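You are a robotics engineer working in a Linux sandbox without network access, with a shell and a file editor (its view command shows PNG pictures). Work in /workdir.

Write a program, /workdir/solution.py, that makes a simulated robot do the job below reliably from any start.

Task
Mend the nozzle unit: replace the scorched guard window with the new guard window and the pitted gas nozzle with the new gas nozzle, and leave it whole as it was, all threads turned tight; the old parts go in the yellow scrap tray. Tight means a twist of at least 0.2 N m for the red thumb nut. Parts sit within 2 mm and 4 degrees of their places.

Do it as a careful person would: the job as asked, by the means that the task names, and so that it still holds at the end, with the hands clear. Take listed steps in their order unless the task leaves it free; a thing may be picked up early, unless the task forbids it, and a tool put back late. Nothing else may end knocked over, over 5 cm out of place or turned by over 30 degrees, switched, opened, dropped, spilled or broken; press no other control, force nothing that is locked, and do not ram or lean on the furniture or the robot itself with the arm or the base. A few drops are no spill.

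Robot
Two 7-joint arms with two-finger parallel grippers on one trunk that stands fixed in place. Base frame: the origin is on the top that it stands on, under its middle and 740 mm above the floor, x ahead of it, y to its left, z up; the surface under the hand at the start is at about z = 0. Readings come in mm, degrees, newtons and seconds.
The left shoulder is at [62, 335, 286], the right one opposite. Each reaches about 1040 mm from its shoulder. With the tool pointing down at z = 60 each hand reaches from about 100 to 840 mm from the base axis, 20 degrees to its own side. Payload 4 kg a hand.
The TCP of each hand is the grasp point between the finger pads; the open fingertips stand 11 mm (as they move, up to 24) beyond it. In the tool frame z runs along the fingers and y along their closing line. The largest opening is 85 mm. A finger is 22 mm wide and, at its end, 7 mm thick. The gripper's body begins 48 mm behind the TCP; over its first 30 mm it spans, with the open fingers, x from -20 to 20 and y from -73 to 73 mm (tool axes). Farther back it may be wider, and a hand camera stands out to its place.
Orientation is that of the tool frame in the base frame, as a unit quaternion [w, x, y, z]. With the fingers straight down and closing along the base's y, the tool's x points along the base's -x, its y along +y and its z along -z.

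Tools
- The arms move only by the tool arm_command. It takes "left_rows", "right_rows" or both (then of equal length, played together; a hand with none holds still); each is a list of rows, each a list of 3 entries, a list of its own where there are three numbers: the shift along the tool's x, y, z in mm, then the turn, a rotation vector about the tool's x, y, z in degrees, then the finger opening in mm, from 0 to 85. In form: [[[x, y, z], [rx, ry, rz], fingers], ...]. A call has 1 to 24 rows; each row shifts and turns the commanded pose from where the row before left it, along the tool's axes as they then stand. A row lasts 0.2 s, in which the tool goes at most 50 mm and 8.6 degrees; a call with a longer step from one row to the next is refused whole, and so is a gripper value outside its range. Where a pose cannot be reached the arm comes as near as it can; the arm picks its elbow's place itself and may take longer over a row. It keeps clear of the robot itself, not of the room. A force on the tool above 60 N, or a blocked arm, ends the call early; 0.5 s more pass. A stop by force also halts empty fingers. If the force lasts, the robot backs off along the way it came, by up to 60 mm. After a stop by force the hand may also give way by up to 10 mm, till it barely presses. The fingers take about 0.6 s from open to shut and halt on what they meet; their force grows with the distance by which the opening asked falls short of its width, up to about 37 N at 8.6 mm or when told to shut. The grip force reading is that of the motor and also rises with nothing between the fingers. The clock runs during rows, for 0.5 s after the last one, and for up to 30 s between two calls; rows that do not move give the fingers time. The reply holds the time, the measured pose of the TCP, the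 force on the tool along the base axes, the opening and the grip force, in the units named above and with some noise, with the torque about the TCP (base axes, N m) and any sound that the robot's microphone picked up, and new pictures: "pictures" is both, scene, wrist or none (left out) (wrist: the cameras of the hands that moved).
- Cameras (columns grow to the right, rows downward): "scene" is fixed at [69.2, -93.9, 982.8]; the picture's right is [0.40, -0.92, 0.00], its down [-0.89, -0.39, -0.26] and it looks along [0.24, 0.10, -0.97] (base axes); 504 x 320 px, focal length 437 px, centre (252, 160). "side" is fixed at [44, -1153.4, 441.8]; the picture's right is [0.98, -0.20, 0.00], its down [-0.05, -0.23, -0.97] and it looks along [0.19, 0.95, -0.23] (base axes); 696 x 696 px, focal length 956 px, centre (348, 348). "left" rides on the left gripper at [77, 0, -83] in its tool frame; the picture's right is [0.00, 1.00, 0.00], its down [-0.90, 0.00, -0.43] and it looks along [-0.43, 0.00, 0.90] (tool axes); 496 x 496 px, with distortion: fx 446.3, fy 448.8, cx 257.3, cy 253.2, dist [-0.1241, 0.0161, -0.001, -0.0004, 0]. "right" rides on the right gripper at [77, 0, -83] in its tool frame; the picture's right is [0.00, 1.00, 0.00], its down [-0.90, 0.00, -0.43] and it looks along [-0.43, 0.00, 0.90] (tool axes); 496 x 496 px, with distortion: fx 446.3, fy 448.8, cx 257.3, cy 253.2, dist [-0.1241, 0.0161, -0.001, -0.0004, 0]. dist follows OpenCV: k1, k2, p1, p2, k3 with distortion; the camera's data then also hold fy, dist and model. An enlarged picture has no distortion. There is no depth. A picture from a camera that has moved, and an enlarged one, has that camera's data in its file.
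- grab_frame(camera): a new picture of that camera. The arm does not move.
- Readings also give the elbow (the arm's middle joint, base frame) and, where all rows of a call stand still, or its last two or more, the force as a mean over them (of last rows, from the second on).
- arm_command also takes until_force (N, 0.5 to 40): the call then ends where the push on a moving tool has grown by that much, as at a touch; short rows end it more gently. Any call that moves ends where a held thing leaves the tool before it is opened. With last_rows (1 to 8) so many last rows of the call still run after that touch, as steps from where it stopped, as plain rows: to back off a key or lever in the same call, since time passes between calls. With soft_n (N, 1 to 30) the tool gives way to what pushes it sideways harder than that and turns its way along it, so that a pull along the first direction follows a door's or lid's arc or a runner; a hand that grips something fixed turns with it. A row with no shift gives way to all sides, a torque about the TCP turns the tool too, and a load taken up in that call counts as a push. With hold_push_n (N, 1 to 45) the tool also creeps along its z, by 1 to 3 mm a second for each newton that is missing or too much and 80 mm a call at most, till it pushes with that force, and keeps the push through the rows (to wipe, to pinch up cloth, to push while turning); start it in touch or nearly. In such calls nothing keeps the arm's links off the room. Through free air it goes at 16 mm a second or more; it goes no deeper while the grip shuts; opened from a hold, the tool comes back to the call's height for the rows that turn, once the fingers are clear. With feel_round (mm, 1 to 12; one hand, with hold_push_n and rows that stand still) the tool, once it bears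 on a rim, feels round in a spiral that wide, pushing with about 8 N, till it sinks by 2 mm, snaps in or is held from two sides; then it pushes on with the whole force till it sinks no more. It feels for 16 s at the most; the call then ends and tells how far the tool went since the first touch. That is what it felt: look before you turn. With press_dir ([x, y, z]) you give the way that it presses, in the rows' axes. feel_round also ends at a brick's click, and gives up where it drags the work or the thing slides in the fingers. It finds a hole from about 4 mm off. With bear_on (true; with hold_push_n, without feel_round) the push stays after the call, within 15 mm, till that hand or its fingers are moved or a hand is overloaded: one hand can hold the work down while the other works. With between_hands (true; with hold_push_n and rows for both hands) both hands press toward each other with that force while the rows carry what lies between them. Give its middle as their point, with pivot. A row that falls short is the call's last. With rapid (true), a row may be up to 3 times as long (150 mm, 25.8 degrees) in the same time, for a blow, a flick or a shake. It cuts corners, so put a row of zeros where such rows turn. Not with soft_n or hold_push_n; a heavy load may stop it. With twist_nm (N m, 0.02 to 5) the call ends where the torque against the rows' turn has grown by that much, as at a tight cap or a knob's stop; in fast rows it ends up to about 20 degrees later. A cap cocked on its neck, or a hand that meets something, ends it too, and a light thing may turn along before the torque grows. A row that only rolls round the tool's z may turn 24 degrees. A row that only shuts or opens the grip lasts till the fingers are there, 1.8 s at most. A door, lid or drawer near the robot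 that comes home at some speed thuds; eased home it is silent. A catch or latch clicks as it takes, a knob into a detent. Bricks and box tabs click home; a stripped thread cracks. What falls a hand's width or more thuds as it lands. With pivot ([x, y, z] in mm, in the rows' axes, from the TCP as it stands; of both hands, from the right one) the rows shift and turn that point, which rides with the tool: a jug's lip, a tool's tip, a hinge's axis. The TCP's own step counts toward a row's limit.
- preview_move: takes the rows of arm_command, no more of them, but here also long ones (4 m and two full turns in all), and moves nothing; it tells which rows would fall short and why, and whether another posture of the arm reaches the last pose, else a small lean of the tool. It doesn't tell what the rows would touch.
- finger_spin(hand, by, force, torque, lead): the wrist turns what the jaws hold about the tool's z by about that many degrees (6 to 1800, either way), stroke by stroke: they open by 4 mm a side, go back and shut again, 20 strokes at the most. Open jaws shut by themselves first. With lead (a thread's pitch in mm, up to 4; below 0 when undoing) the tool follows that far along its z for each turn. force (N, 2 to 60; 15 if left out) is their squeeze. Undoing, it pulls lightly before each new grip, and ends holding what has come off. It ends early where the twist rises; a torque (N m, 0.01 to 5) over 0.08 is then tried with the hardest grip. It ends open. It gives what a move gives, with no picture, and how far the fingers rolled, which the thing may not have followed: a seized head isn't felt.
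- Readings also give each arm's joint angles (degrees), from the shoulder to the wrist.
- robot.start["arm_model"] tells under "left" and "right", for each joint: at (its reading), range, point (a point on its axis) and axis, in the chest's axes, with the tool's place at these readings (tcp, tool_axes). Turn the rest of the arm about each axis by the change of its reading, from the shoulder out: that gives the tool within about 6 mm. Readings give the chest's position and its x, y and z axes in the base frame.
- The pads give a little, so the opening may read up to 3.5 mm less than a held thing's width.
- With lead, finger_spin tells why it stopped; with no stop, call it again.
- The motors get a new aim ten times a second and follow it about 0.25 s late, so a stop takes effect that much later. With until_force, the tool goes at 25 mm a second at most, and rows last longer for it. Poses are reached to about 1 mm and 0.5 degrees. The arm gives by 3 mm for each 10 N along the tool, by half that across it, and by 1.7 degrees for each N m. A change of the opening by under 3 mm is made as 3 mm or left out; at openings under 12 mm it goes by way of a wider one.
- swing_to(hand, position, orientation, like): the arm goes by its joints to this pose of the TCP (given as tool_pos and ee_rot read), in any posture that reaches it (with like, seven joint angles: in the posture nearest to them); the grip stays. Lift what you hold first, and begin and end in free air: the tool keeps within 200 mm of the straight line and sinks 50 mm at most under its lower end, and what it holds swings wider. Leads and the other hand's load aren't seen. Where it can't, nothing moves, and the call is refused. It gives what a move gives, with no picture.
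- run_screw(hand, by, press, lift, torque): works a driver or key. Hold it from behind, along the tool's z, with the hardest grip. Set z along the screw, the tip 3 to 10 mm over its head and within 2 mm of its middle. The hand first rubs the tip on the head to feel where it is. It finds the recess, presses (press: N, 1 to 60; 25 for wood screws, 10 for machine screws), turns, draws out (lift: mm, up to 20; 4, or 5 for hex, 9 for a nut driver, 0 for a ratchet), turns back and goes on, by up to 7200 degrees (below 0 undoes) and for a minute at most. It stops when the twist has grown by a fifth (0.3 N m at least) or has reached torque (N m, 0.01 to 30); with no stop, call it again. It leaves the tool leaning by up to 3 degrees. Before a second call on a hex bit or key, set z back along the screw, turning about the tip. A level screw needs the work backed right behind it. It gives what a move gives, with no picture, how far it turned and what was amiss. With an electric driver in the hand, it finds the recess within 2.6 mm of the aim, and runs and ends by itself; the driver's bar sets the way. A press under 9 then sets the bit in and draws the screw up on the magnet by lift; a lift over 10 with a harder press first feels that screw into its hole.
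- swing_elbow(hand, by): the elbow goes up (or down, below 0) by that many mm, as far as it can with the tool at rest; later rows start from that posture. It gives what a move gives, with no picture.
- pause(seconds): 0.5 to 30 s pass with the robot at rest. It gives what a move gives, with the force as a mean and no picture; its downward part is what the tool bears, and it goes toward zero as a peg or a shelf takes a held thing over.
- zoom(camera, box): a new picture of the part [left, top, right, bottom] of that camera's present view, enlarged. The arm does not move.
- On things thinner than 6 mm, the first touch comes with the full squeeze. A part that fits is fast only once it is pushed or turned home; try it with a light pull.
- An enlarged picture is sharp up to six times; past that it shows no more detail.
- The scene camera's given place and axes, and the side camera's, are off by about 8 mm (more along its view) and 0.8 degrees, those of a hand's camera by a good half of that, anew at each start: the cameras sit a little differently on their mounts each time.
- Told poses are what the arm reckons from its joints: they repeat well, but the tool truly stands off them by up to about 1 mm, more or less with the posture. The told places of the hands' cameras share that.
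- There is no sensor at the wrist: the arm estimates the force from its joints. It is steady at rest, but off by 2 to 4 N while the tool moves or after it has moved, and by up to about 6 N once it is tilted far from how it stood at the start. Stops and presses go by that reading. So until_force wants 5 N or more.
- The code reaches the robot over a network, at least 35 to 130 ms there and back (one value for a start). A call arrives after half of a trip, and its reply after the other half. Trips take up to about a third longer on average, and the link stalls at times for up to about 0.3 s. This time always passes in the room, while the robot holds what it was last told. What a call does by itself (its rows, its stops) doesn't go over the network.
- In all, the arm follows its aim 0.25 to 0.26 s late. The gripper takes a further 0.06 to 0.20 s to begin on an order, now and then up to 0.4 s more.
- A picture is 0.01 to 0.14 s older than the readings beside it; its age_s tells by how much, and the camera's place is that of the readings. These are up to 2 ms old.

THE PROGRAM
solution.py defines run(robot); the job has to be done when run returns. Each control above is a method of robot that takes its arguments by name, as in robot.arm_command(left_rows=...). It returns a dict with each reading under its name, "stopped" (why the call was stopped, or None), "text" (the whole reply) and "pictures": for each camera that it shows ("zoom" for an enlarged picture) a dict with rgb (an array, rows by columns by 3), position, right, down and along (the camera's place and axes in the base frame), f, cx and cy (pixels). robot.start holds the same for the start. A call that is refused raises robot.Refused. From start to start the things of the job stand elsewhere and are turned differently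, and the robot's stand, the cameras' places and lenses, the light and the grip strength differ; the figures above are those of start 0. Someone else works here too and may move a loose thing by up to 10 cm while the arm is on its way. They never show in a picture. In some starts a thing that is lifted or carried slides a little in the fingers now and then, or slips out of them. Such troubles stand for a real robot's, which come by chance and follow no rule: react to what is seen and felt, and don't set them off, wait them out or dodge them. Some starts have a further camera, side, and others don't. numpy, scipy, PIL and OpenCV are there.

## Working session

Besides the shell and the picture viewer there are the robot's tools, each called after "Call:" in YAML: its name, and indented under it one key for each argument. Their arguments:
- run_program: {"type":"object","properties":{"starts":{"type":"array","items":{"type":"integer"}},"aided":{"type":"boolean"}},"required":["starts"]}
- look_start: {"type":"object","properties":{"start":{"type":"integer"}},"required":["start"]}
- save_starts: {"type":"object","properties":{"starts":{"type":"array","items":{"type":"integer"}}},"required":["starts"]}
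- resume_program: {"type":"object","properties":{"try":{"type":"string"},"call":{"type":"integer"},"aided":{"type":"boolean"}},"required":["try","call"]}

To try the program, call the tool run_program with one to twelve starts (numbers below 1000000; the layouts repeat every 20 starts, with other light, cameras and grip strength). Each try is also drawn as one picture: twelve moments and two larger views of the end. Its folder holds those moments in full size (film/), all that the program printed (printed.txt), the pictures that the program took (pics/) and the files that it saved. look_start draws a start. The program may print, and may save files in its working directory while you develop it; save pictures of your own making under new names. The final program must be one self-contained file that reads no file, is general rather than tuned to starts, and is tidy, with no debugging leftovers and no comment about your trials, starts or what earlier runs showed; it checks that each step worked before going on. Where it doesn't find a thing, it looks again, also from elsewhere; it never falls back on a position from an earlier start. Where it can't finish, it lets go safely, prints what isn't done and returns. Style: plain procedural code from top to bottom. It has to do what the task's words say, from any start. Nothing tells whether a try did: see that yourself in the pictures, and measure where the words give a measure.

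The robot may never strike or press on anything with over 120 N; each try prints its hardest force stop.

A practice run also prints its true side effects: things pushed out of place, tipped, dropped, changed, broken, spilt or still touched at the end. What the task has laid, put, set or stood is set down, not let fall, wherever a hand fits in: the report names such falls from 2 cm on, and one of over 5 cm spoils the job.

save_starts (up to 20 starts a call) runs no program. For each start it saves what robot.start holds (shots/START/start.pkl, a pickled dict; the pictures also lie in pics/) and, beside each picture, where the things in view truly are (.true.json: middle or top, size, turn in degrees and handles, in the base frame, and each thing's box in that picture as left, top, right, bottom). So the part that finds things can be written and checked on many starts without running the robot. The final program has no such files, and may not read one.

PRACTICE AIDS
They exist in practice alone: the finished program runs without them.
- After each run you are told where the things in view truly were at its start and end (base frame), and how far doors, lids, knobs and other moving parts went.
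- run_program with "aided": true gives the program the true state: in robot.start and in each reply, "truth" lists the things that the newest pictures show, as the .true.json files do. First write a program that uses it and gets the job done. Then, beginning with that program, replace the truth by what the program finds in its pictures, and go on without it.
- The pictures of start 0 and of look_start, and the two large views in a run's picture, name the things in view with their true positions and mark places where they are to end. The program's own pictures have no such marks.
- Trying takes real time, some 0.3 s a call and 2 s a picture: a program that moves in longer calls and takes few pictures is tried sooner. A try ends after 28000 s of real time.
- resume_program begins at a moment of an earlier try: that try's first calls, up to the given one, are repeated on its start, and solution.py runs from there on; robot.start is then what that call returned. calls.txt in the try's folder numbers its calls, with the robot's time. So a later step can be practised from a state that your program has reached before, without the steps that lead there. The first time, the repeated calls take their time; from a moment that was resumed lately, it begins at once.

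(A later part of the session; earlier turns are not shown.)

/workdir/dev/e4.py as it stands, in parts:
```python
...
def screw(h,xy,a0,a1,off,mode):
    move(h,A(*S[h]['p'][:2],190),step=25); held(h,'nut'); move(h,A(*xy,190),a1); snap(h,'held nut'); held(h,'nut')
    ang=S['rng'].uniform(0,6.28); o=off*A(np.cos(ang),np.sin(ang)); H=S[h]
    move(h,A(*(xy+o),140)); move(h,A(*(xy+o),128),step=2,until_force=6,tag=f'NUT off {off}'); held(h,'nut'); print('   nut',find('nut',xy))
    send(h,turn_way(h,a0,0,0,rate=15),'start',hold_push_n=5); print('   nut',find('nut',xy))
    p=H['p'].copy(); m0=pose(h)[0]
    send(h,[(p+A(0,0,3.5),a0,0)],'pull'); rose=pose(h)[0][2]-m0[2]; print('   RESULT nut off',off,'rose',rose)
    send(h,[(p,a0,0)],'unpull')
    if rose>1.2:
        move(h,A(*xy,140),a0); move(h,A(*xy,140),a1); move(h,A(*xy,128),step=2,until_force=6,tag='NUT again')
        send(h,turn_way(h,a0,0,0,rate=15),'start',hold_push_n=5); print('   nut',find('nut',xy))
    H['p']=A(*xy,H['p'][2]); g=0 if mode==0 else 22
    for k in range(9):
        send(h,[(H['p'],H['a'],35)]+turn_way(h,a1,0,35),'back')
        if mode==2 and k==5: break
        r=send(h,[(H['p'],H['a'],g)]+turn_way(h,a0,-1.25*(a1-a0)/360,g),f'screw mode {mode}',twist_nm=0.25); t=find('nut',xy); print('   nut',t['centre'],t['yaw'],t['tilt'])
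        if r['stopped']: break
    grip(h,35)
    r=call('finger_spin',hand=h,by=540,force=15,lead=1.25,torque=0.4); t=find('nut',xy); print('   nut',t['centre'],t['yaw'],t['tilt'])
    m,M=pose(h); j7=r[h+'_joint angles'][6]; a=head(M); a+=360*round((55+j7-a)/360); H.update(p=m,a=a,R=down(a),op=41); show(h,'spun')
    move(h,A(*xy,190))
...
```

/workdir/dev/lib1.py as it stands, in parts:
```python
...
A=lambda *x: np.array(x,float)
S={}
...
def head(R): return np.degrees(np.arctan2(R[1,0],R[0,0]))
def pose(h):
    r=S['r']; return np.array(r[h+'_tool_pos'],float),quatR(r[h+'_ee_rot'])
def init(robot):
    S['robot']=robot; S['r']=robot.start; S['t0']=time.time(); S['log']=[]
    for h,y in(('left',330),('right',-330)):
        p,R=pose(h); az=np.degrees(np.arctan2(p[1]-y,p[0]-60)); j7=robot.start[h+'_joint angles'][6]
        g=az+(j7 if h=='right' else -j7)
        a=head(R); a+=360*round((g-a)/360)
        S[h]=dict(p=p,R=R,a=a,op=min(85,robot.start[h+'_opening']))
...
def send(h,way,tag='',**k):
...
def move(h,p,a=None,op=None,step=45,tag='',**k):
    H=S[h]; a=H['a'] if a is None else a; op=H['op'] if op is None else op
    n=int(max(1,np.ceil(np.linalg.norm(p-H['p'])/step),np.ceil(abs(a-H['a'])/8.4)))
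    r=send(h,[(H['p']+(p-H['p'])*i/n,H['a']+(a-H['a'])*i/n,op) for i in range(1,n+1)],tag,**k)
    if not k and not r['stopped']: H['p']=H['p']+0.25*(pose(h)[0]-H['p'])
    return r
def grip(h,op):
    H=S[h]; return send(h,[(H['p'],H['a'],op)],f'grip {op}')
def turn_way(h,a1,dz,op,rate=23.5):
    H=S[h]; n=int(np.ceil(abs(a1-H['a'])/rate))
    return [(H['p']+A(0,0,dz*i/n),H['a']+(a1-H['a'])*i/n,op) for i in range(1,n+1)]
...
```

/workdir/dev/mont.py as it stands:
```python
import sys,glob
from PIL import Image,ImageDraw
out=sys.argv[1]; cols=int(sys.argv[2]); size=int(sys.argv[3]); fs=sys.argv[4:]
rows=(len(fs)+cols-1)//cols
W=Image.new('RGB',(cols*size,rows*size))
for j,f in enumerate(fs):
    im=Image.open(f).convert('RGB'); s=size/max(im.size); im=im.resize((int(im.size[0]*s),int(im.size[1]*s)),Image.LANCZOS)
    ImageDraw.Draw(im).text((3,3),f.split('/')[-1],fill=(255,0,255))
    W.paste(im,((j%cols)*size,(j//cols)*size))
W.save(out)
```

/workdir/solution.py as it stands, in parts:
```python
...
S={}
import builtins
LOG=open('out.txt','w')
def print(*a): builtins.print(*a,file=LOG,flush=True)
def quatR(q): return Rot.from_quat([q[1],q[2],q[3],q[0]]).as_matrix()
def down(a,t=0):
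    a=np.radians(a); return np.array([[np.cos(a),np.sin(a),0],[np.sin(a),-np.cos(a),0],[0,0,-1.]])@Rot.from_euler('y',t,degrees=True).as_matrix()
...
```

```bash
cd /workdir; for s in 60 120 220 240; do echo == $s; grep -h "screw mode\|   nut \[\|rolled\|spun" runs/006_start$s/out.txt | sed 's/t=[0-9.]* r p=\[[^]]*\] //; s/ F=\[[^]]*\]//; s/ j7=[-0-9.]*//; s/e=\[[^]]*\]//; s/screw mode /m/' | awk '{$1=$1};1' | tr '\n' ';' | sed 's/;\[m/\n[m/g' | grep -B1 "STOP\|rolled" | cut -c1-330; done
```

```text
== 60
[m2] hd=-80.7 Tz=-0.02 op=27.9 ff=24.9;nut [285.0, 32.0, 108.0] 111.0 0
[m2] hd=-80.8 Tz=0.13 op=27.3 ff=21.5;nut [285.0, 32.0, 107.0] -170.0 0;TEXT: fingers rolled: 272.0 | strokes: 5 | stopped: the twist at the wrist rose to the torque asked for;nut [285.0, 32.0, 106.0] -85.0 0;[spun] hd=23.4 Tz=-0.01 op=41.1 ff=0.1 STOP
--
[m0] hd=-85.4 Tz=-0.26 op=27.9 ff=37.6;nut [285.0, -72.0, 106.0] -95.0 0
[m0] hd=33.7 Tz=-0.51 op=27.6 ff=38.2 STOP;nut [285.0, -72.0, 106.0] 121.0 0;TEXT: fingers rolled: 2.0 | strokes: 2 | stopped: the twist at the wrist rose to the torque asked for;nut [285.0, -72.0, 106.0] 111.0 0;[spun] hd=17.5 Tz=-0.14 op=41.1 ff=0.1 STOP;
== 120
[m0] hd=-80.6 Tz=0.23 op=27.5 ff=48.9;nut [285.0, 32.0, 107.0] -176.0 0
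[m0] hd=-64.9 Tz=-0.23 op=27.5 ff=48.6 STOP;nut [285.0, 32.0, 106.0] -82.0 0;TEXT: fingers rolled: 66.0 | strokes: 3 | stopped: the twist at the wrist rose to the torque asked for;nut [285.0, 32.0, 106.0] -93.0 0;[spun] hd=39.6 Tz=0.02 op=40.8 ff=0.0 STOP
--
[m2] hd=-85.5 Tz=0.22 op=27.5 ff=24.0;nut [285.0, -72.0, 108.0] 132.0 0
[m2] hd=-85.5 Tz=0.09 op=27.5 ff=23.9;nut [285.0, -72.0, 107.0] -149.0 0;TEXT: fingers rolled: 313.0 | strokes: 5 | stopped: the twist at the wrist rose to the torque asked for;nut [285.0, -72.0, 106.0] -94.0 0;[spun] hd=-96.6 Tz=0.22 op=40.8 ff=0.1 STOP;
== 220
[m1] hd=-80.7 Tz=0.1 op=27.6 ff=22.9;nut [285.0, 32.0, 108.0] 105.0 0
[m1] hd=145.8 Tz=0.11 op=27.6 ff=22.9 STOP;nut [285.0, 32.0, 108.0] 53.0 0;TEXT: fingers rolled: 540.0 | strokes: 5;nut [285.0, 32.0, 106.0] -93.0 0;[spun] hd=24.5 Tz=0.06 op=40.0 ff=0.1
[m2] hd=-85.7 Tz=-0.13 op=27.1 ff=23.2;nut [285.0, -72.0, 111.0] -131.0 0
[m2] hd=128.6 Tz=0.03 op=28.1 ff=23.2 STOP;nut [285.0, -72.0, 111.0] 164.0 0;TEXT: fingers rolled: 540.0 | strokes: 4;nut [285.0, -72.0, 109.0] -14.0 0;[spun] hd=-51.4 Tz=0.01 op=40.7 ff=0.1;
== 240
[m2] hd=109.3 Tz=-0.02 op=27.5 ff=23.8 STOP;nut [285.0, 32.0, 111.0] 58.0 0;TEXT: fingers rolled: 540.0 | strokes: 4;nut [285.0, 32.0, 110.0] -119.0 0;[spun] hd=-70.8 Tz=-0.01 op=40.8 ff=0.0
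--
[m2] hd=-84.8 Tz=0.06 op=27.5 ff=23.1;nut [285.0, -72.0, 110.0] -55.0 0
[m2] hd=-72.6 Tz=0.13 op=27.2 ff=26.0 STOP;nut [285.0, -72.0, 109.0] 39.0 0;TEXT: fingers rolled: 540.0 | strokes: 5;nut [285.0, -72.0, 107.0] -140.0 0;[spun] hd=-72.3 Tz=-0.05 op=41.1 ff=0.1;
```

```bash
cd /workdir; cat > dev/e5.py <<'E'
def find(name,near):
    L=[t for t in S['r'].get('truth',[]) if name in t['name'] and 'centre' in t]
    L.sort(key=lambda t:np.linalg.norm(A(*t['centre'])[:len(near)]-near)); return L[0]
def run(robot):
    init(robot); h='right'; H=S[h]
    move('left',A(200,620,400),S['left']['a']+70)
    xy=A(285,-72)
    move(h,A(*xy,190),60,op=36); move(h,A(*xy,125)); grip(h,0)
    def step(da,tag):
        r=send(h,turn_way(h,H['a']+da,1.25*da/360,0),tag); t=find('nut',xy)
        builtins.print(f"{tag}{H['a']:.0f}:{head(pose(h)[1]):.0f}/{t['yaw']:.0f}/{r['right_wrist_torque'][2]}",end=' ')
        if 'heard' in r['text']: builtins.print(r['text'].split('heard')[1][:30])
    for k in range(6): step(5,'u')
    for k in range(3): step(30,'u')
    builtins.print()
    for k in range(26): step(-10,'t')
    for n in range(2):
        send(h,[(H['p'],H['a'],35)]+turn_way(h,180,0,35),'back'); grip(h,0); builtins.print()
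        for k in range(13): step(-20,'t')
E
cat > dev/mk.py <<'E'
import sys
s=''.join(open('/workdir/dev/'+f).read() for f in sys.argv[1:])
s=s.replace("S={}\n","S={}\nimport builtins\nLOG=open('out.txt','w')\ndef print(*a): builtins.print(*a,file=LOG,flush=True)\n",1)
open('/workdir/solution.py','w').write(s)
E
python3 dev/mk.py lib1.py e5.py
```

```text
(no output)
```

Call:
run_program:
  starts: [0,20]
  aided: true

```text
start 0: the program ran to its end; ended at 73 s after 69 calls; force stops 0; side effects: retainer nut is still touched; picture: runs/007_start0/film.png
truly, at the start (base frame, mm): new guard window middle [378.0, 48.0, 7.0], turned -26.0 degrees; cross jet block middle [285.0, -20.0, 79.0], turned -90.0 degrees; new gas nozzle middle [287.0, 184.0, 24.0], turned -98.0 degrees; nozzle retainer middle [285.0, -20.0, 95.0], turned -90.0 degrees; red thumb nut middle [285.0, 32.0, 106.0], turned -90.0 degrees; red thumb nut middle [285.0, -72.0, 106.0], turned -90.0 degrees; pitted gas nozzle middle [285.0, -20.0, 110.0], turned -90.0 degrees; yellow scrap tray top [267.0, -229.0, 4.0], turned -108.0 degrees; nozzle unit leaflet middle [548.0, -19.0, 133.0], turned -82.0 degrees; yellow scrap tray middle [267.0, -229.0, 15.0], turned -108.0 degrees
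truly, at the end (base frame, mm): new guard window middle [378.0, 48.0, 7.0], turned -26.0 degrees; cross jet block middle [285.0, -20.0, 79.0], turned -90.0 degrees; new gas nozzle middle [287.0, 184.0, 24.0], turned -98.0 degrees; nozzle retainer middle [285.0, -20.0, 95.0], turned -90.0 degrees; red thumb nut middle [285.0, 32.0, 106.0], turned -90.0 degrees; red thumb nut middle [285.0, -72.0, 106.0], turned -123.0 degrees; pitted gas nozzle middle [285.0, -20.0, 110.0], turned -90.0 degrees; yellow scrap tray top [267.0, -229.0, 4.0], turned -108.0 degrees; yellow scrap tray middle [267.0, -229.0, 15.0], turned -108.0 degrees; nozzle unit leaflet middle [548.0, -19.0, 133.0], turned -82.0 degrees
u65:65/-86/-0.04 u70:70/-80/0.13 u75:75/-75/0.03 u80:80/-70/-0.01 u85:85/-65/0.05 u90:90/-60/0.05 u120:120/-30/0.14 u150:150/0/0.05 u180:-180/30/0.01 
t170:170/20/-0.01 t160:160/10/0.08 t150:150/0/-0.02 t140:140/-10/0.03 t130:130/-20/0.11 t120:120/-30/0.09 t110:110/-40/0.06 t100:100/-51/0.04 t90:90/-60/0.08 t80:80/-70/0.03 t70:70/-81/0.01 t60:60/-90/0.13 t50:50/-100/0.17 t40:40/-109/0.49 t30:30/-109/0.27 t20:21/-112/0.35 t10:11/-117/0.4 t0:0/-117/0.23 t-10:-9/-118/0.33 t-20:-20/-118/0.15 t-30:-30/-118/0.31 t-40:-39/-118/0.28 t-50:-50/-118/0.23 t-60:-59/-119/0.2 t-70:-70/-119/-0.1 t-80:-79/-119/0.46 
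t160:160/-119/0.26 t140:140/-119/0.43 t120:120/-119/0.11 t100:101/-120/0.44 t80:81/-120/0.31 t60:61/-120/0.2 t40:40/-120/0.3 t20:20/-120/0.31 t0:0/-120/0.23 t-20:-19/-121/0.28 t-40:-39/-121/0.41 t-60:-59/-121/0.35 t-80:-79/-121/0.41 
t160:161/-122/0.42 t140:141/-122/0.41 t120:121/-122/0.36 t100:101/-122/0.51 t80:81/-122/0.33 t60:60/-122/0.18 t40:40/-122/0.14 t20:20/-122/0.25 t0:1/-123/0.35 t-20:-20/-123/0.18 t-40:-39/-123/0.31 t-60:-59/-123/0.33 t-80:-79/-123/0.33

start 20: the program ran to its end; ended at 78 s after 69 calls; force stops 0; side effects: retainer nut is still touched; picture: runs/007_start20/film.png
truly, at the start (base frame, mm): new guard window middle [378.0, 48.0, 7.0], turned -26.0 degrees; cross jet block middle [285.0, -20.0, 79.0], turned -90.0 degrees; new gas nozzle middle [287.0, 184.0, 24.0], turned -98.0 degrees; nozzle retainer middle [285.0, -20.0, 95.0], turned -90.0 degrees; red thumb nut middle [285.0, 32.0, 106.0], turned -90.0 degrees; red thumb nut middle [285.0, -72.0, 106.0], turned -90.0 degrees; pitted gas nozzle middle [285.0, -20.0, 110.0], turned -90.0 degrees; yellow scrap tray top [267.0, -229.0, 4.0], turned -108.0 degrees; nozzle unit leaflet middle [548.0, -19.0, 133.0], turned -82.0 degrees; yellow scrap tray middle [267.0, -229.0, 15.0], turned -108.0 degrees
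truly, at the end (base frame, mm): new guard window middle [378.0, 48.0, 7.0], turned -26.0 degrees; cross jet block middle [285.0, -20.0, 79.0], turned -90.0 degrees; new gas nozzle middle [287.0, 184.0, 24.0], turned -98.0 degrees; nozzle retainer middle [285.0, -20.0, 95.0], turned -90.0 degrees; red thumb nut middle [285.0, 32.0, 106.0], turned -90.0 degrees; red thumb nut middle [285.0, -72.0, 106.0], turned -124.0 degrees; pitted gas nozzle middle [285.0, -20.0, 110.0], turned -90.0 degrees; yellow scrap tray top [267.0, -229.0, 4.0], turned -108.0 degrees; yellow scrap tray middle [267.0, -229.0, 15.0], turned -108.0 degrees; nozzle unit leaflet middle [548.0, -19.0, 133.0], turned -82.0 degrees
u65:65/-85/-0.03 u70:70/-80/-0.11 u75:75/-75/0.01 u80:80/-70/0.02 u85:85/-65/-0.16 u90:90/-60/0.08 u120:120/-30/0.04 u150:150/-1/0.1 u180:180/30/0.11 
t170:170/20/-0.06 t160:160/9/0.18 t150:150/0/-0.09 t140:140/-10/0.04 t130:130/-20/-0.07 t120:120/-30/0.07 t110:110/-40/0.04 t100:100/-50/-0.16 t90:90/-60/0.04 t80:80/-71/0.08 t70:70/-80/-0.06 t60:60/-90/0.19 t50:50/-100/0.17 t40:40/-110/0.19 t30:30/-110/0.25 t20:21/-112/0.21 t10:11/-119/0.5 t0:0/-119/0.25 t-10:-9/-119/0.38 t-20:-20/-119/0.36 t-30:-30/-119/0.19 t-40:-39/-120/0.29 t-50:-50/-120/0.26 t-60:-59/-120/0.16 t-70:-70/-120/0.15 t-80:-79/-120/0.49 
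t160:161/-120/0.38 t140:141/-121/0.4 t120:121/-121/0.37 t100:101/-121/0.42 t80:81/-121/0.42 t60:60/-121/-0.01 t40:40/-121/0.13 t20:20/-121/0.32 t0:0/-122/0.44 t-20:-19/-122/0.41 t-40:-40/-122/0.5 t-60:-59/-122/0.42 t-80:-79/-123/0.38 
t160:161/-123/0.22 t140:141/-123/0.61 t120:121/-123/0.29 t100:101/-123/0.5 t80:80/-123/0.16 t60:60/-123/0.24 t40:40/-124/0.3 t20:20/-124/0.14 t0:1/-124/0.16 t-20:-19/-124/0.37 t-40:-39/-124/0.5 t-60:-59/-124/0.14 t-80:-79/-124/0.2
```

```bash
cd /workdir; python3 dev/mont.py dev/a.png 3 500 shots/{3,16,7,9,2,13}/pics/000_side.png; python3 - <<'E'
import re,glob,numpy as np
for f in sorted(glob.glob('/workdir/runs/006*/out.txt')):
    prev=None
    for l in open(f):
        m=re.match(r'\s+HELD (gripped)? ?(.*?) \[(.*)\] tilt (\d+) op (.*)',l)
        if not m: continue
        v=np.array(m[3].split(),float); t=int(m[4]); op=float(m[5])
        if not m[1] and prev and prev[0]==m[2] and op>5 and (np.abs(v-prev[1]).max()>2.2 or abs(t-prev[2])>2): print(f.split('/')[3],m[2],prev[1],prev[2],'->',v,t,op)
        prev=(m[2],v,t)
E
grep -A12 "HELD gripped new gas" runs/006_start260/out.txt | cut -c1-200
```

```text
006_start260 new gas [-4.1  0.2 14.3] 0 -> [-4.3  1.  18.1] 0 25.6
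006_start260 nut [ 5.4  0.7 10.9] 92 -> [ 6.5  0.4 17.6] 94 15.8
006_start280 nut [ 1.5  0.3 19.9] 3 -> [-0.76  0.04 20.9 ] 2 27.9
006_start280 nut [-3.68 -1.71 22.9 ] 0 -> [-3.81 -1.23 21.6 ] 4 27.9
   HELD gripped new gas [-4.1  0.2 14.3] tilt 0 op 25.6
[] t=295.8 r p=[287.  180.3 194.1] e=[ 0.  -3.7  4.1] hd=90.2 F=[2.7, 0.2, -0.6] Tz=0.23 op=25.6 ff=43.6 j7=1.1 
   HELD  new gas [-4.3  1.  18.1] tilt 0 op 25.6
[] t=297.4 r p=[285.5 -22.7 182.7] e=[ 0.5 -2.7 -7.3] hd=90.1 F=[2.2, 0.5, 0.3] Tz=0.31 op=25.6 ff=43.9 j7=9.9 
   HELD  new gas [-4.3  0.5 17.7] tilt 0 op 25.6
[] t=298.5 r p=[285.8 -19.8 132. ] e=[0.07 2.49 1.23] hd=90.2 F=[-0.6, 0.2, 18.2] Tz=0.2 op=25.6 ff=43.8 j7=4.5 
      T new gas nozzle [286.0, -23.0, 115.0] -100.0 5 [89.0, 141.0]
   TEXT: stopped in row 3 (right hand): the force on the tool changed by as much as was asked; the commanded pose now lies on the row's line, as far along as the tool got
[INSERT new gas off 2.4 [ 0.73 -2.29]] t=299.8 r p=[285.7 -20.3 131.7] e=[-0.03  1.99  0.  ] hd=90.3 F=[0.9, 2.5, 1.3] Tz=0.28 op=25.6 ff=44.2 j7=4.3 STOP
   RESULT new gas off 2.4 short 11.9
   TEXT: the right tool went since the first touch: [-2.6, 6.1, -3.4]
[feel] t=316.7 r p=[283.4 -14.4 128. ] e=[0. 0. 0.] hd=90.1 F=[4.3, 2.1, 9.2] Tz=0.1 op=25.6 ff=44.0 j7=2.8 
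   RESULT feel new gas short 8.2
```

View /workdir/dev/a.png

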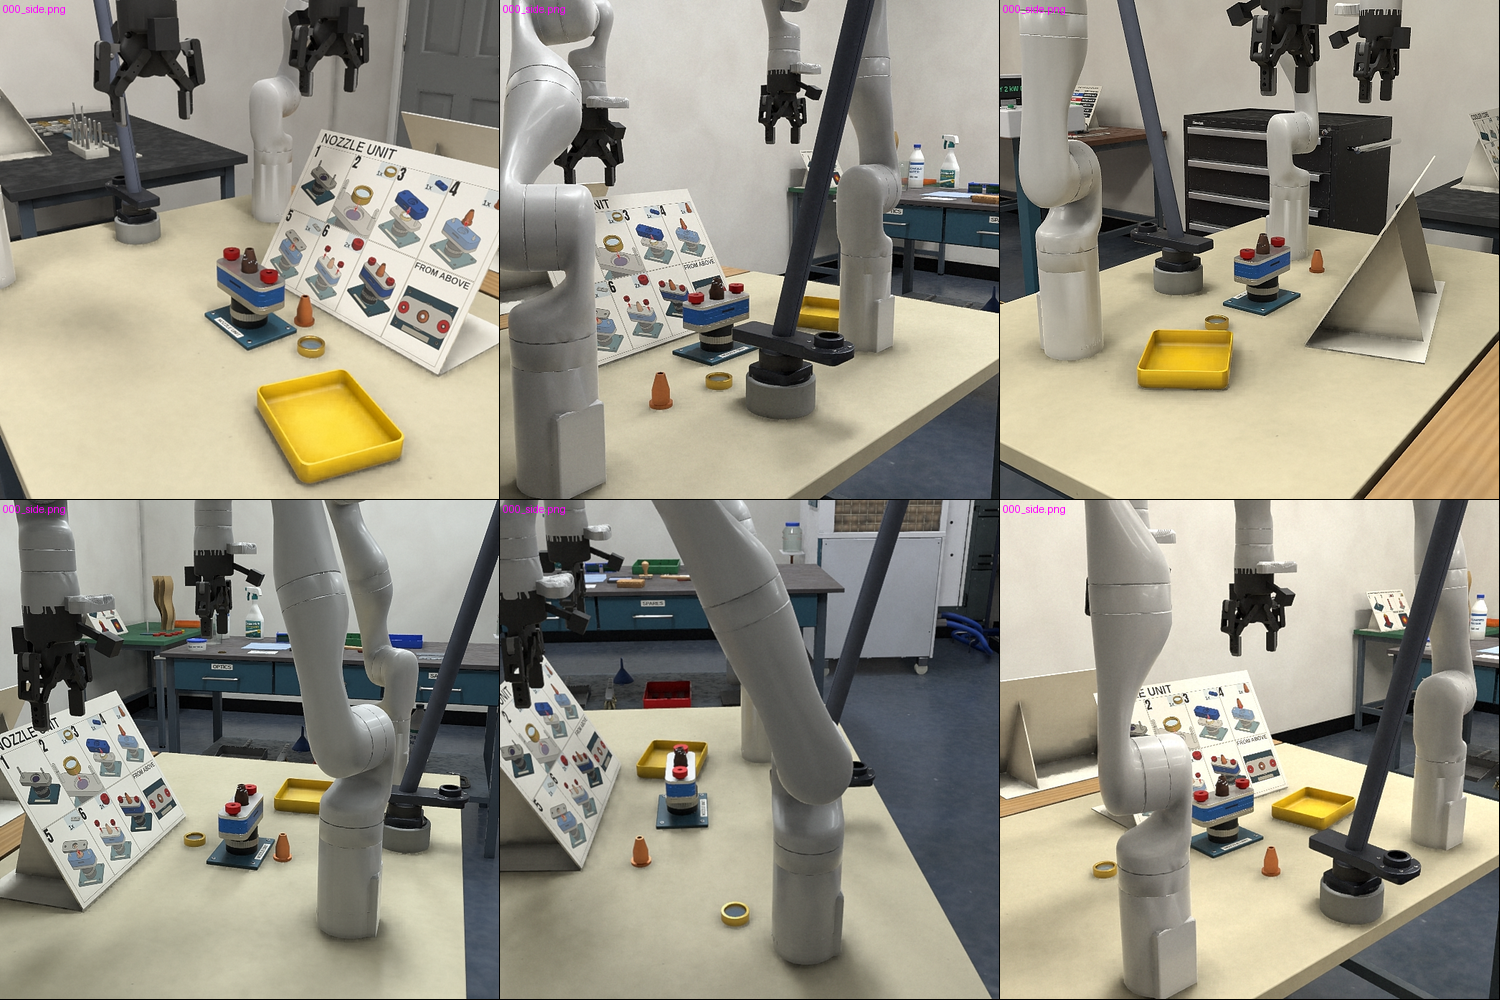

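```bash
cd /workdir; ls; ls dev; cat dev/lib1.py; cat dev/e4.py; cat dev/mk.py; cat dev/summ.py
```

```text
dev
pics
runs
shots
solution.py
start0
a.png
b.png
e1.py
e2.py
e3.py
e4.py
e5.py
lib0.py
lib1.py
mk.py
mont.py
scenes0.png
scenes1.png
summ.py
import numpy as np, pickle, time
from scipy.spatial.transform import Rotation as Rot
np.set_printoptions(precision=2,suppress=True,linewidth=200)
A=lambda *x: np.array(x,float)
S={}
def quatR(q): return Rot.from_quat([q[1],q[2],q[3],q[0]]).as_matrix()
def down(a,t=0):
    a=np.radians(a); return np.array([[np.cos(a),np.sin(a),0],[np.sin(a),-np.cos(a),0],[0,0,-1.]])@Rot.from_euler('y',t,degrees=True).as_matrix()
def head(R): return np.degrees(np.arctan2(R[1,0],R[0,0]))
def pose(h):
    r=S['r']; return np.array(r[h+'_tool_pos'],float),quatR(r[h+'_ee_rot'])
def init(robot):
    S['robot']=robot; S['r']=robot.start; S['t0']=time.time(); S['log']=[]
    for h,y in(('left',330),('right',-330)):
        p,R=pose(h); az=np.degrees(np.arctan2(p[1]-y,p[0]-60)); j7=robot.start[h+'_joint angles'][6]
        g=az+(j7 if h=='right' else -j7)
        a=head(R); a+=360*round((g-a)/360)
        S[h]=dict(p=p,R=R,a=a,op=min(85,robot.start[h+'_opening']))
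def show(h,tag=''):
    r=S['r']; p,R=pose(h)
    print(f"[{tag}] t={r['t']} {h[0]} p={p} e={p-S[h]['p']} hd={head(R):.1f} F={r[h+'_force']} Tz={r[h+'_wrist_torque'][2]} op={r[h+'_opening']} ff={r[h+'_finger_force']} j7={r[h+'_joint angles'][6]}",'STOP' if r['stopped'] else '')
def extra(r):
    L=[l for l in r['text'].split('\n') if not l.startswith(('left_','right_','chest','t:')) and 'joints allow' not in l]
    if L: print('   TEXT:',' | '.join(L)[:300])
def call(name,**k):
    r=getattr(S['robot'],name)(**k)
    if 'left_tool_pos' in r: S['r']=r
    if name not in('zoom','grab_frame'): extra(r)
    return r
def send(h,way,tag='',**k):
    H=S[h]; p,R=H['p'],H['R']; p0=p; rows=[]
    for q,a,op in way:
        Q=down(a); rv=Rot.from_matrix(R.T@Q).as_rotvec(degrees=True)
        if np.linalg.norm(rv[:2])<0.02: rv[:2]=0
        rows.append([[float(x) for x in R.T@(q-p)],[float(x) for x in rv],float(op)]); p,R=q,Q
    for i in range(0,len(rows),24):
        r=call('arm_command',**{h+'_rows':rows[i:i+24]},**k)
        if r['stopped']: break
    H.update(p=p,R=R,a=a,op=op)
    m,M=pose(h)
    if r['stopped'] or 'hold_push_n' in k:
        H['p']=A(p[0],p[1],m[2]) if np.linalg.norm((m-p)[:2])<2 else m
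        d=(head(M)-a+180)%360-180
        if abs(d)>2:
            d=(head(M)-a)%360 if way[0][1]>a else -((a-head(M))%360)
            H['a']=a+d; H['R']=down(H['a'])
    show(h,tag); return r
def move(h,p,a=None,op=None,step=45,tag='',**k):
    H=S[h]; a=H['a'] if a is None else a; op=H['op'] if op is None else op
    n=int(max(1,np.ceil(np.linalg.norm(p-H['p'])/step),np.ceil(abs(a-H['a'])/8.4)))
    r=send(h,[(H['p']+(p-H['p'])*i/n,H['a']+(a-H['a'])*i/n,op) for i in range(1,n+1)],tag,**k)
    if not k and not r['stopped']: H['p']=H['p']+0.25*(pose(h)[0]-H['p'])
    return r
def grip(h,op):
    H=S[h]; return send(h,[(H['p'],H['a'],op)],f'grip {op}')
def turn_way(h,a1,dz,op,rate=23.5):
    H=S[h]; n=int(np.ceil(abs(a1-H['a'])/rate))
    return [(H['p']+A(0,0,dz*i/n),H['a']+(a1-H['a'])*i/n,op) for i in range(1,n+1)]
def tip(op): return 24.2-57.15*(1-np.sqrt(1-((op/2-6)/57.15)**2))
SIDE={'position':np.array([44.,-1153.4,441.8]),'right':np.array([0.9804,-0.1972,0.]),'down':np.array([-0.0461,-0.2294,-0.9722]),'along':np.array([0.1917,0.9532,-0.2339]),'f':956.1,'cx':348.,'cy':348.}
def sidezoom(p,half=80,cam='side'):
    c=S['robot'].start['pictures'].get(cam) or SIDE; d=np.array(p)-c['position']; z=d@c['along']
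    u=c['cx']+c['f']*(d@c['right'])/z; v=c['cy']+c['f']*(d@c['down'])/z; s=half*c['f']/z
    return call('zoom',camera=cam,box=[int(u-s),int(v-s),int(u+s),int(v+s)])
def truth(r=None,only=''):
    r=r or S['r']
    for t in r.get('truth',[]):
        if only in t['name'] and 'centre' in t and 'leaflet' not in t['name']: print('      T',t['name'],t.get('centre'),t.get('yaw'),t.get('tilt'),t.get('foot_top_z'))
def snap(h,tag,only='zzz'):
    r=call('grab_frame',camera=h); truth(r,only)
    S['log'].append(dict(tag=tag,hand=h,pic=r['pictures'][h],truth=r.get('truth'),r={k:v for k,v in S['r'].items() if k not in('pictures','truth','text')}))
    return r
def find(name,near=None):
    L=[t for t in S['r'].get('truth',[]) if name in t['name'] and 'centre' in t]
    if not L: return None
    if near is not None: L.sort(key=lambda t:np.linalg.norm(A(*t['centre'])[:len(near)]-near))
    return L[0]
def held(h,name,tag=''):
    p=pose(h)[0]; t=find(name,p)
    if t: print('   HELD',tag,name,down(S[h]['a']).T@(A(*t['centre'])-p),'tilt',t['tilt'],'op',S['r'][h+'_opening'])
    else: print('   HELD',tag,name,'not in truth',S['r'][h+'_opening'])
def unscrew(h,xy,a0,a1):
    move(h,A(*S[h]['p'][:2],190)); move(h,A(*xy,190),a0,op=36); move(h,A(*xy,125),a0)
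    tot=0
    for k in range(12):
        H=S[h]
        send(h,[(H['p'],H['a'],10)]+turn_way(h,a1,1.25*(a1-a0)/360,10),'undo'); tot+=a1-a0
        if tot>1700:
            p=H['p'].copy(); m0=pose(h)[0]
            r=send(h,[(p+A(0,0,3.5),a1,10)],'pull'); print('   rose',pose(h)[0][2]-m0[2],tot)
            if pose(h)[0][2]-m0[2]>1.2: break
            send(h,[(p,a1,10)],'unpull')
        send(h,[(H['p'],H['a'],35)]+turn_way(h,a0,0,35),'back')
    move(h,A(*xy,170)); snap(h,'nut held'); held(h,'nut')
def put(h,xy,z,a,op,name,zc=180):
    move(h,A(*S[h]['p'][:2],zc)); held(h,name); move(h,A(*xy,zc),a); held(h,name); move(h,A(*xy,z+20)); held(h,name)
    move(h,A(*xy,z-3),step=5,until_force=6,tag='put'); grip(h,op); move(h,A(*xy,z+90)); snap(h,'down '+name,name)
def pick(h,xy,z,a,op,name,zc=190):
    move(h,A(*S[h]['p'][:2],zc)); move(h,A(*xy,zc),a,op=op)
    for k in range(3):
        move(h,A(*xy,z+70)); snap(h,'above '+name)
        t=find(name,xy)
        if t and np.linalg.norm(A(*t['centre'][:2])-xy)>1.2: print('   MOVED',t,xy); xy=A(*t['centre'][:2])
        else: break
    move(h,A(*xy,z+12)); move(h,A(*xy,z),step=4,tag='at',until_force=10); t=find(name,xy); print('   BEFORE GRIP',t and t['centre'],xy); grip(h,0); held(h,name,'gripped')
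def insert(h,xy,ztop,zseat,a,op,name,off):
    move(h,A(*S[h]['p'][:2],190),step=25); held(h,name); move(h,A(*xy,190),a); snap(h,'held '+name); held(h,name)
    ang=S['rng'].uniform(0,6.28); o=off*A(np.cos(ang),np.sin(ang))
    for k in range(2):
        move(h,A(*(xy+o),ztop+5)); snap(h,'hover '+name,name)
        move(h,A(*(xy+o),zseat-4),step=4,until_force=10,tag=f'INSERT {name} off {off} {o}')
        z=pose(h)[0][2]; print('   RESULT',name,'off',off if k==0 else 0,'short',round(z-zseat,1))
        if z<zseat+1.5: break
        H=S[h]; send(h,[(H['p'],H['a'],0)]*2,'feel',hold_push_n=10,feel_round=3)
        z=pose(h)[0][2]; print('   RESULT feel',name,'short',round(z-zseat,1))
        if z<ztop-3:
            H['p']=pose(h)[0]; move(h,A(*H['p'][:2],zseat-4),step=4,until_force=10); z=pose(h)[0][2]; print('   RESULT feel2',name,'short',round(z-zseat,1))
        if z<zseat+1.5: break
        o=o*0
    grip(h,op); move(h,A(*xy,zseat+80)); snap(h,'seated '+name,name)
def screw(h,xy,a0,a1,off,mode):
    move(h,A(*S[h]['p'][:2],190),step=25); held(h,'nut'); move(h,A(*xy,190),a1); snap(h,'held nut'); held(h,'nut')
    ang=S['rng'].uniform(0,6.28); o=off*A(np.cos(ang),np.sin(ang)); H=S[h]
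    move(h,A(*(xy+o),140)); move(h,A(*(xy+o),128),step=2,until_force=6,tag=f'NUT off {off}'); held(h,'nut'); print('   nut',find('nut',xy))
    send(h,turn_way(h,a0,0,0,rate=15),'start',hold_push_n=5); print('   nut',find('nut',xy))
    p=H['p'].copy(); m0=pose(h)[0]
    send(h,[(p+A(0,0,3.5),a0,0)],'pull'); rose=pose(h)[0][2]-m0[2]; print('   RESULT nut off',off,'rose',rose)
    send(h,[(p,a0,0)],'unpull')
    if rose>1.2:
        move(h,A(*xy,140),a0); move(h,A(*xy,140),a1); move(h,A(*xy,128),step=2,until_force=6,tag='NUT again')
        send(h,turn_way(h,a0,0,0,rate=15),'start',hold_push_n=5); print('   nut',find('nut',xy))
    H['p']=A(*xy,H['p'][2]); g=0 if mode==0 else 22
    for k in range(9):
        send(h,[(H['p'],H['a'],35)]+turn_way(h,a1,0,35),'back')
        if mode==2 and k==5: break
        r=send(h,[(H['p'],H['a'],g)]+turn_way(h,a0,-1.25*(a1-a0)/360,g),f'screw mode {mode}',twist_nm=0.25); t=find('nut',xy); print('   nut',t['centre'],t['yaw'],t['tilt'])
        if r['stopped']: break
    grip(h,35)
    r=call('finger_spin',hand=h,by=540,force=15,lead=1.25,torque=0.4); t=find('nut',xy); print('   nut',t['centre'],t['yaw'],t['tilt'])
    m,M=pose(h); j7=r[h+'_joint angles'][6]; a=head(M); a+=360*round((55+j7-a)/360); H.update(p=m,a=a,R=down(a),op=41); show(h,'spun')
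    move(h,A(*xy,190))
def run(robot):
    init(robot); h='right'
    S['rng']=np.random.default_rng(int(robot.start['pictures']['scene']['rgb'].sum()))
    move('left',A(200,620,400),S['left']['a']+70)
    try:
        job(h)
    finally:
        pickle.dump(S['log'],open('log.pkl','wb')); print('real',time.time()-S['t0'])
def job(h):
    U=A(285,-20); off=lambda: S['rng'].choice([0.0,0.8,1.3,1.8,2.4])
    for a in (180,90,0,-90):
        move(h,A(*U,220)-20*down(a)[:,0],a); snap(h,'calib')
    unscrew(h,A(285,-72),-85,195); put(h,A(170,-100),27,180,40,'nut')
    unscrew(h,A(285,32),-80,200); put(h,A(170,-40),27,180,40,'nut')
    pick(h,U,93.5+tip(54),90,68,'retainer'); move(h,A(*U,175),step=15); snap(h,'held retainer')
    put(h,A(175,100),1.5+tip(54),90,68,'retainer')
    pick(h,U,96+tip(26),90,44,'pitted'); move(h,A(*U,165),step=15); snap(h,'held pitted')
    put(h,A(290,-250),14+tip(26),162,40,'pitted')
    pick(h,U,72+tip(54),90,68,'block'); move(h,A(*U,150),step=15); snap(h,'held block')
    put(h,A(380,175),6+tip(54),90,68,'block')
    pick(h,U,67.5+tip(42),90,58,'scorched'); move(h,A(*U,135),step=15); snap(h,'held scorched')
    put(h,A(295,-205),10+tip(42),162,50,'scorched')
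    pick(h,A(378,48),6.5+tip(42),90,58,'new guard'); insert(h,U,72.5+tip(42),68.5+tip(42),90,56,'new guard',off())
    pick(h,A(380,175),6+tip(54),90,68,'block'); insert(h,U,112+tip(54),72+tip(54),90,68,'block',off())
    pick(h,A(287,184),10+tip(26),90,44,'new gas'); insert(h,U,102+tip(26),96+tip(26),90,44,'new gas',off())
    pick(h,A(175,100),1.5+tip(54),90,68,'retainer'); insert(h,U,135.5+tip(54),93.5+tip(54),90,68,'retainer',off())
    pick(h,A(170,-40),27,180,40,'nut'); screw(h,A(285,32),-80,200,off(),S['rng'].integers(3))
    pick(h,A(170,-100),27,180,40,'nut'); screw(h,A(285,-72),-85,195,off(),S['rng'].integers(3))
    move(h,A(285,-40,220),90); snap(h,'end'); sidezoom([285,-20,100],60)
import sys
s=''.join(open('/workdir/dev/'+f).read() for f in sys.argv[1:])
s=s.replace("S={}\n","S={}\nimport builtins\nLOG=open('out.txt','w')\ndef print(*a): builtins.print(*a,file=LOG,flush=True)\n",1)
open('/workdir/solution.py','w').write(s)
import pickle,json,glob,numpy as np
for i in range(20):
    s=pickle.load(open(f'shots/{i}/start.pkl','rb'))
    print('---',i,list(s['pictures']),s['left_tool_pos'],s['left_ee_rot'],s['right_tool_pos'],s['right_ee_rot'],s['chest position'])
    print('   sh',s['arm_model']['left']['point'][1],'scene',s['pictures']['scene']['position'],s['pictures']['scene']['along'],s['pictures']['scene']['f'],s['pictures']['scene']['rgb'].shape,s['pictures']['left']['f'],s['pictures']['left']['rgb'].shape)
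    seen=set()
    for f in sorted(glob.glob(f'shots/{i}/pics/*.true.json')):
        for t in json.load(open(f))['things']:
            if 'centre' not in t: continue
            k=(t['name'],tuple(t['centre']))
            if k in seen: continue
            seen.add(k)
    T={}
    for f in sorted(glob.glob(f'shots/{i}/pics/*.true.json')):
        for t in json.load(open(f))['things']:
            if 'centre' in t: T[(t['name'],tuple(t['centre']))]=t
    for k in sorted(T): print('     ',k,T[k]['size'],T[k]['yaw'])
```

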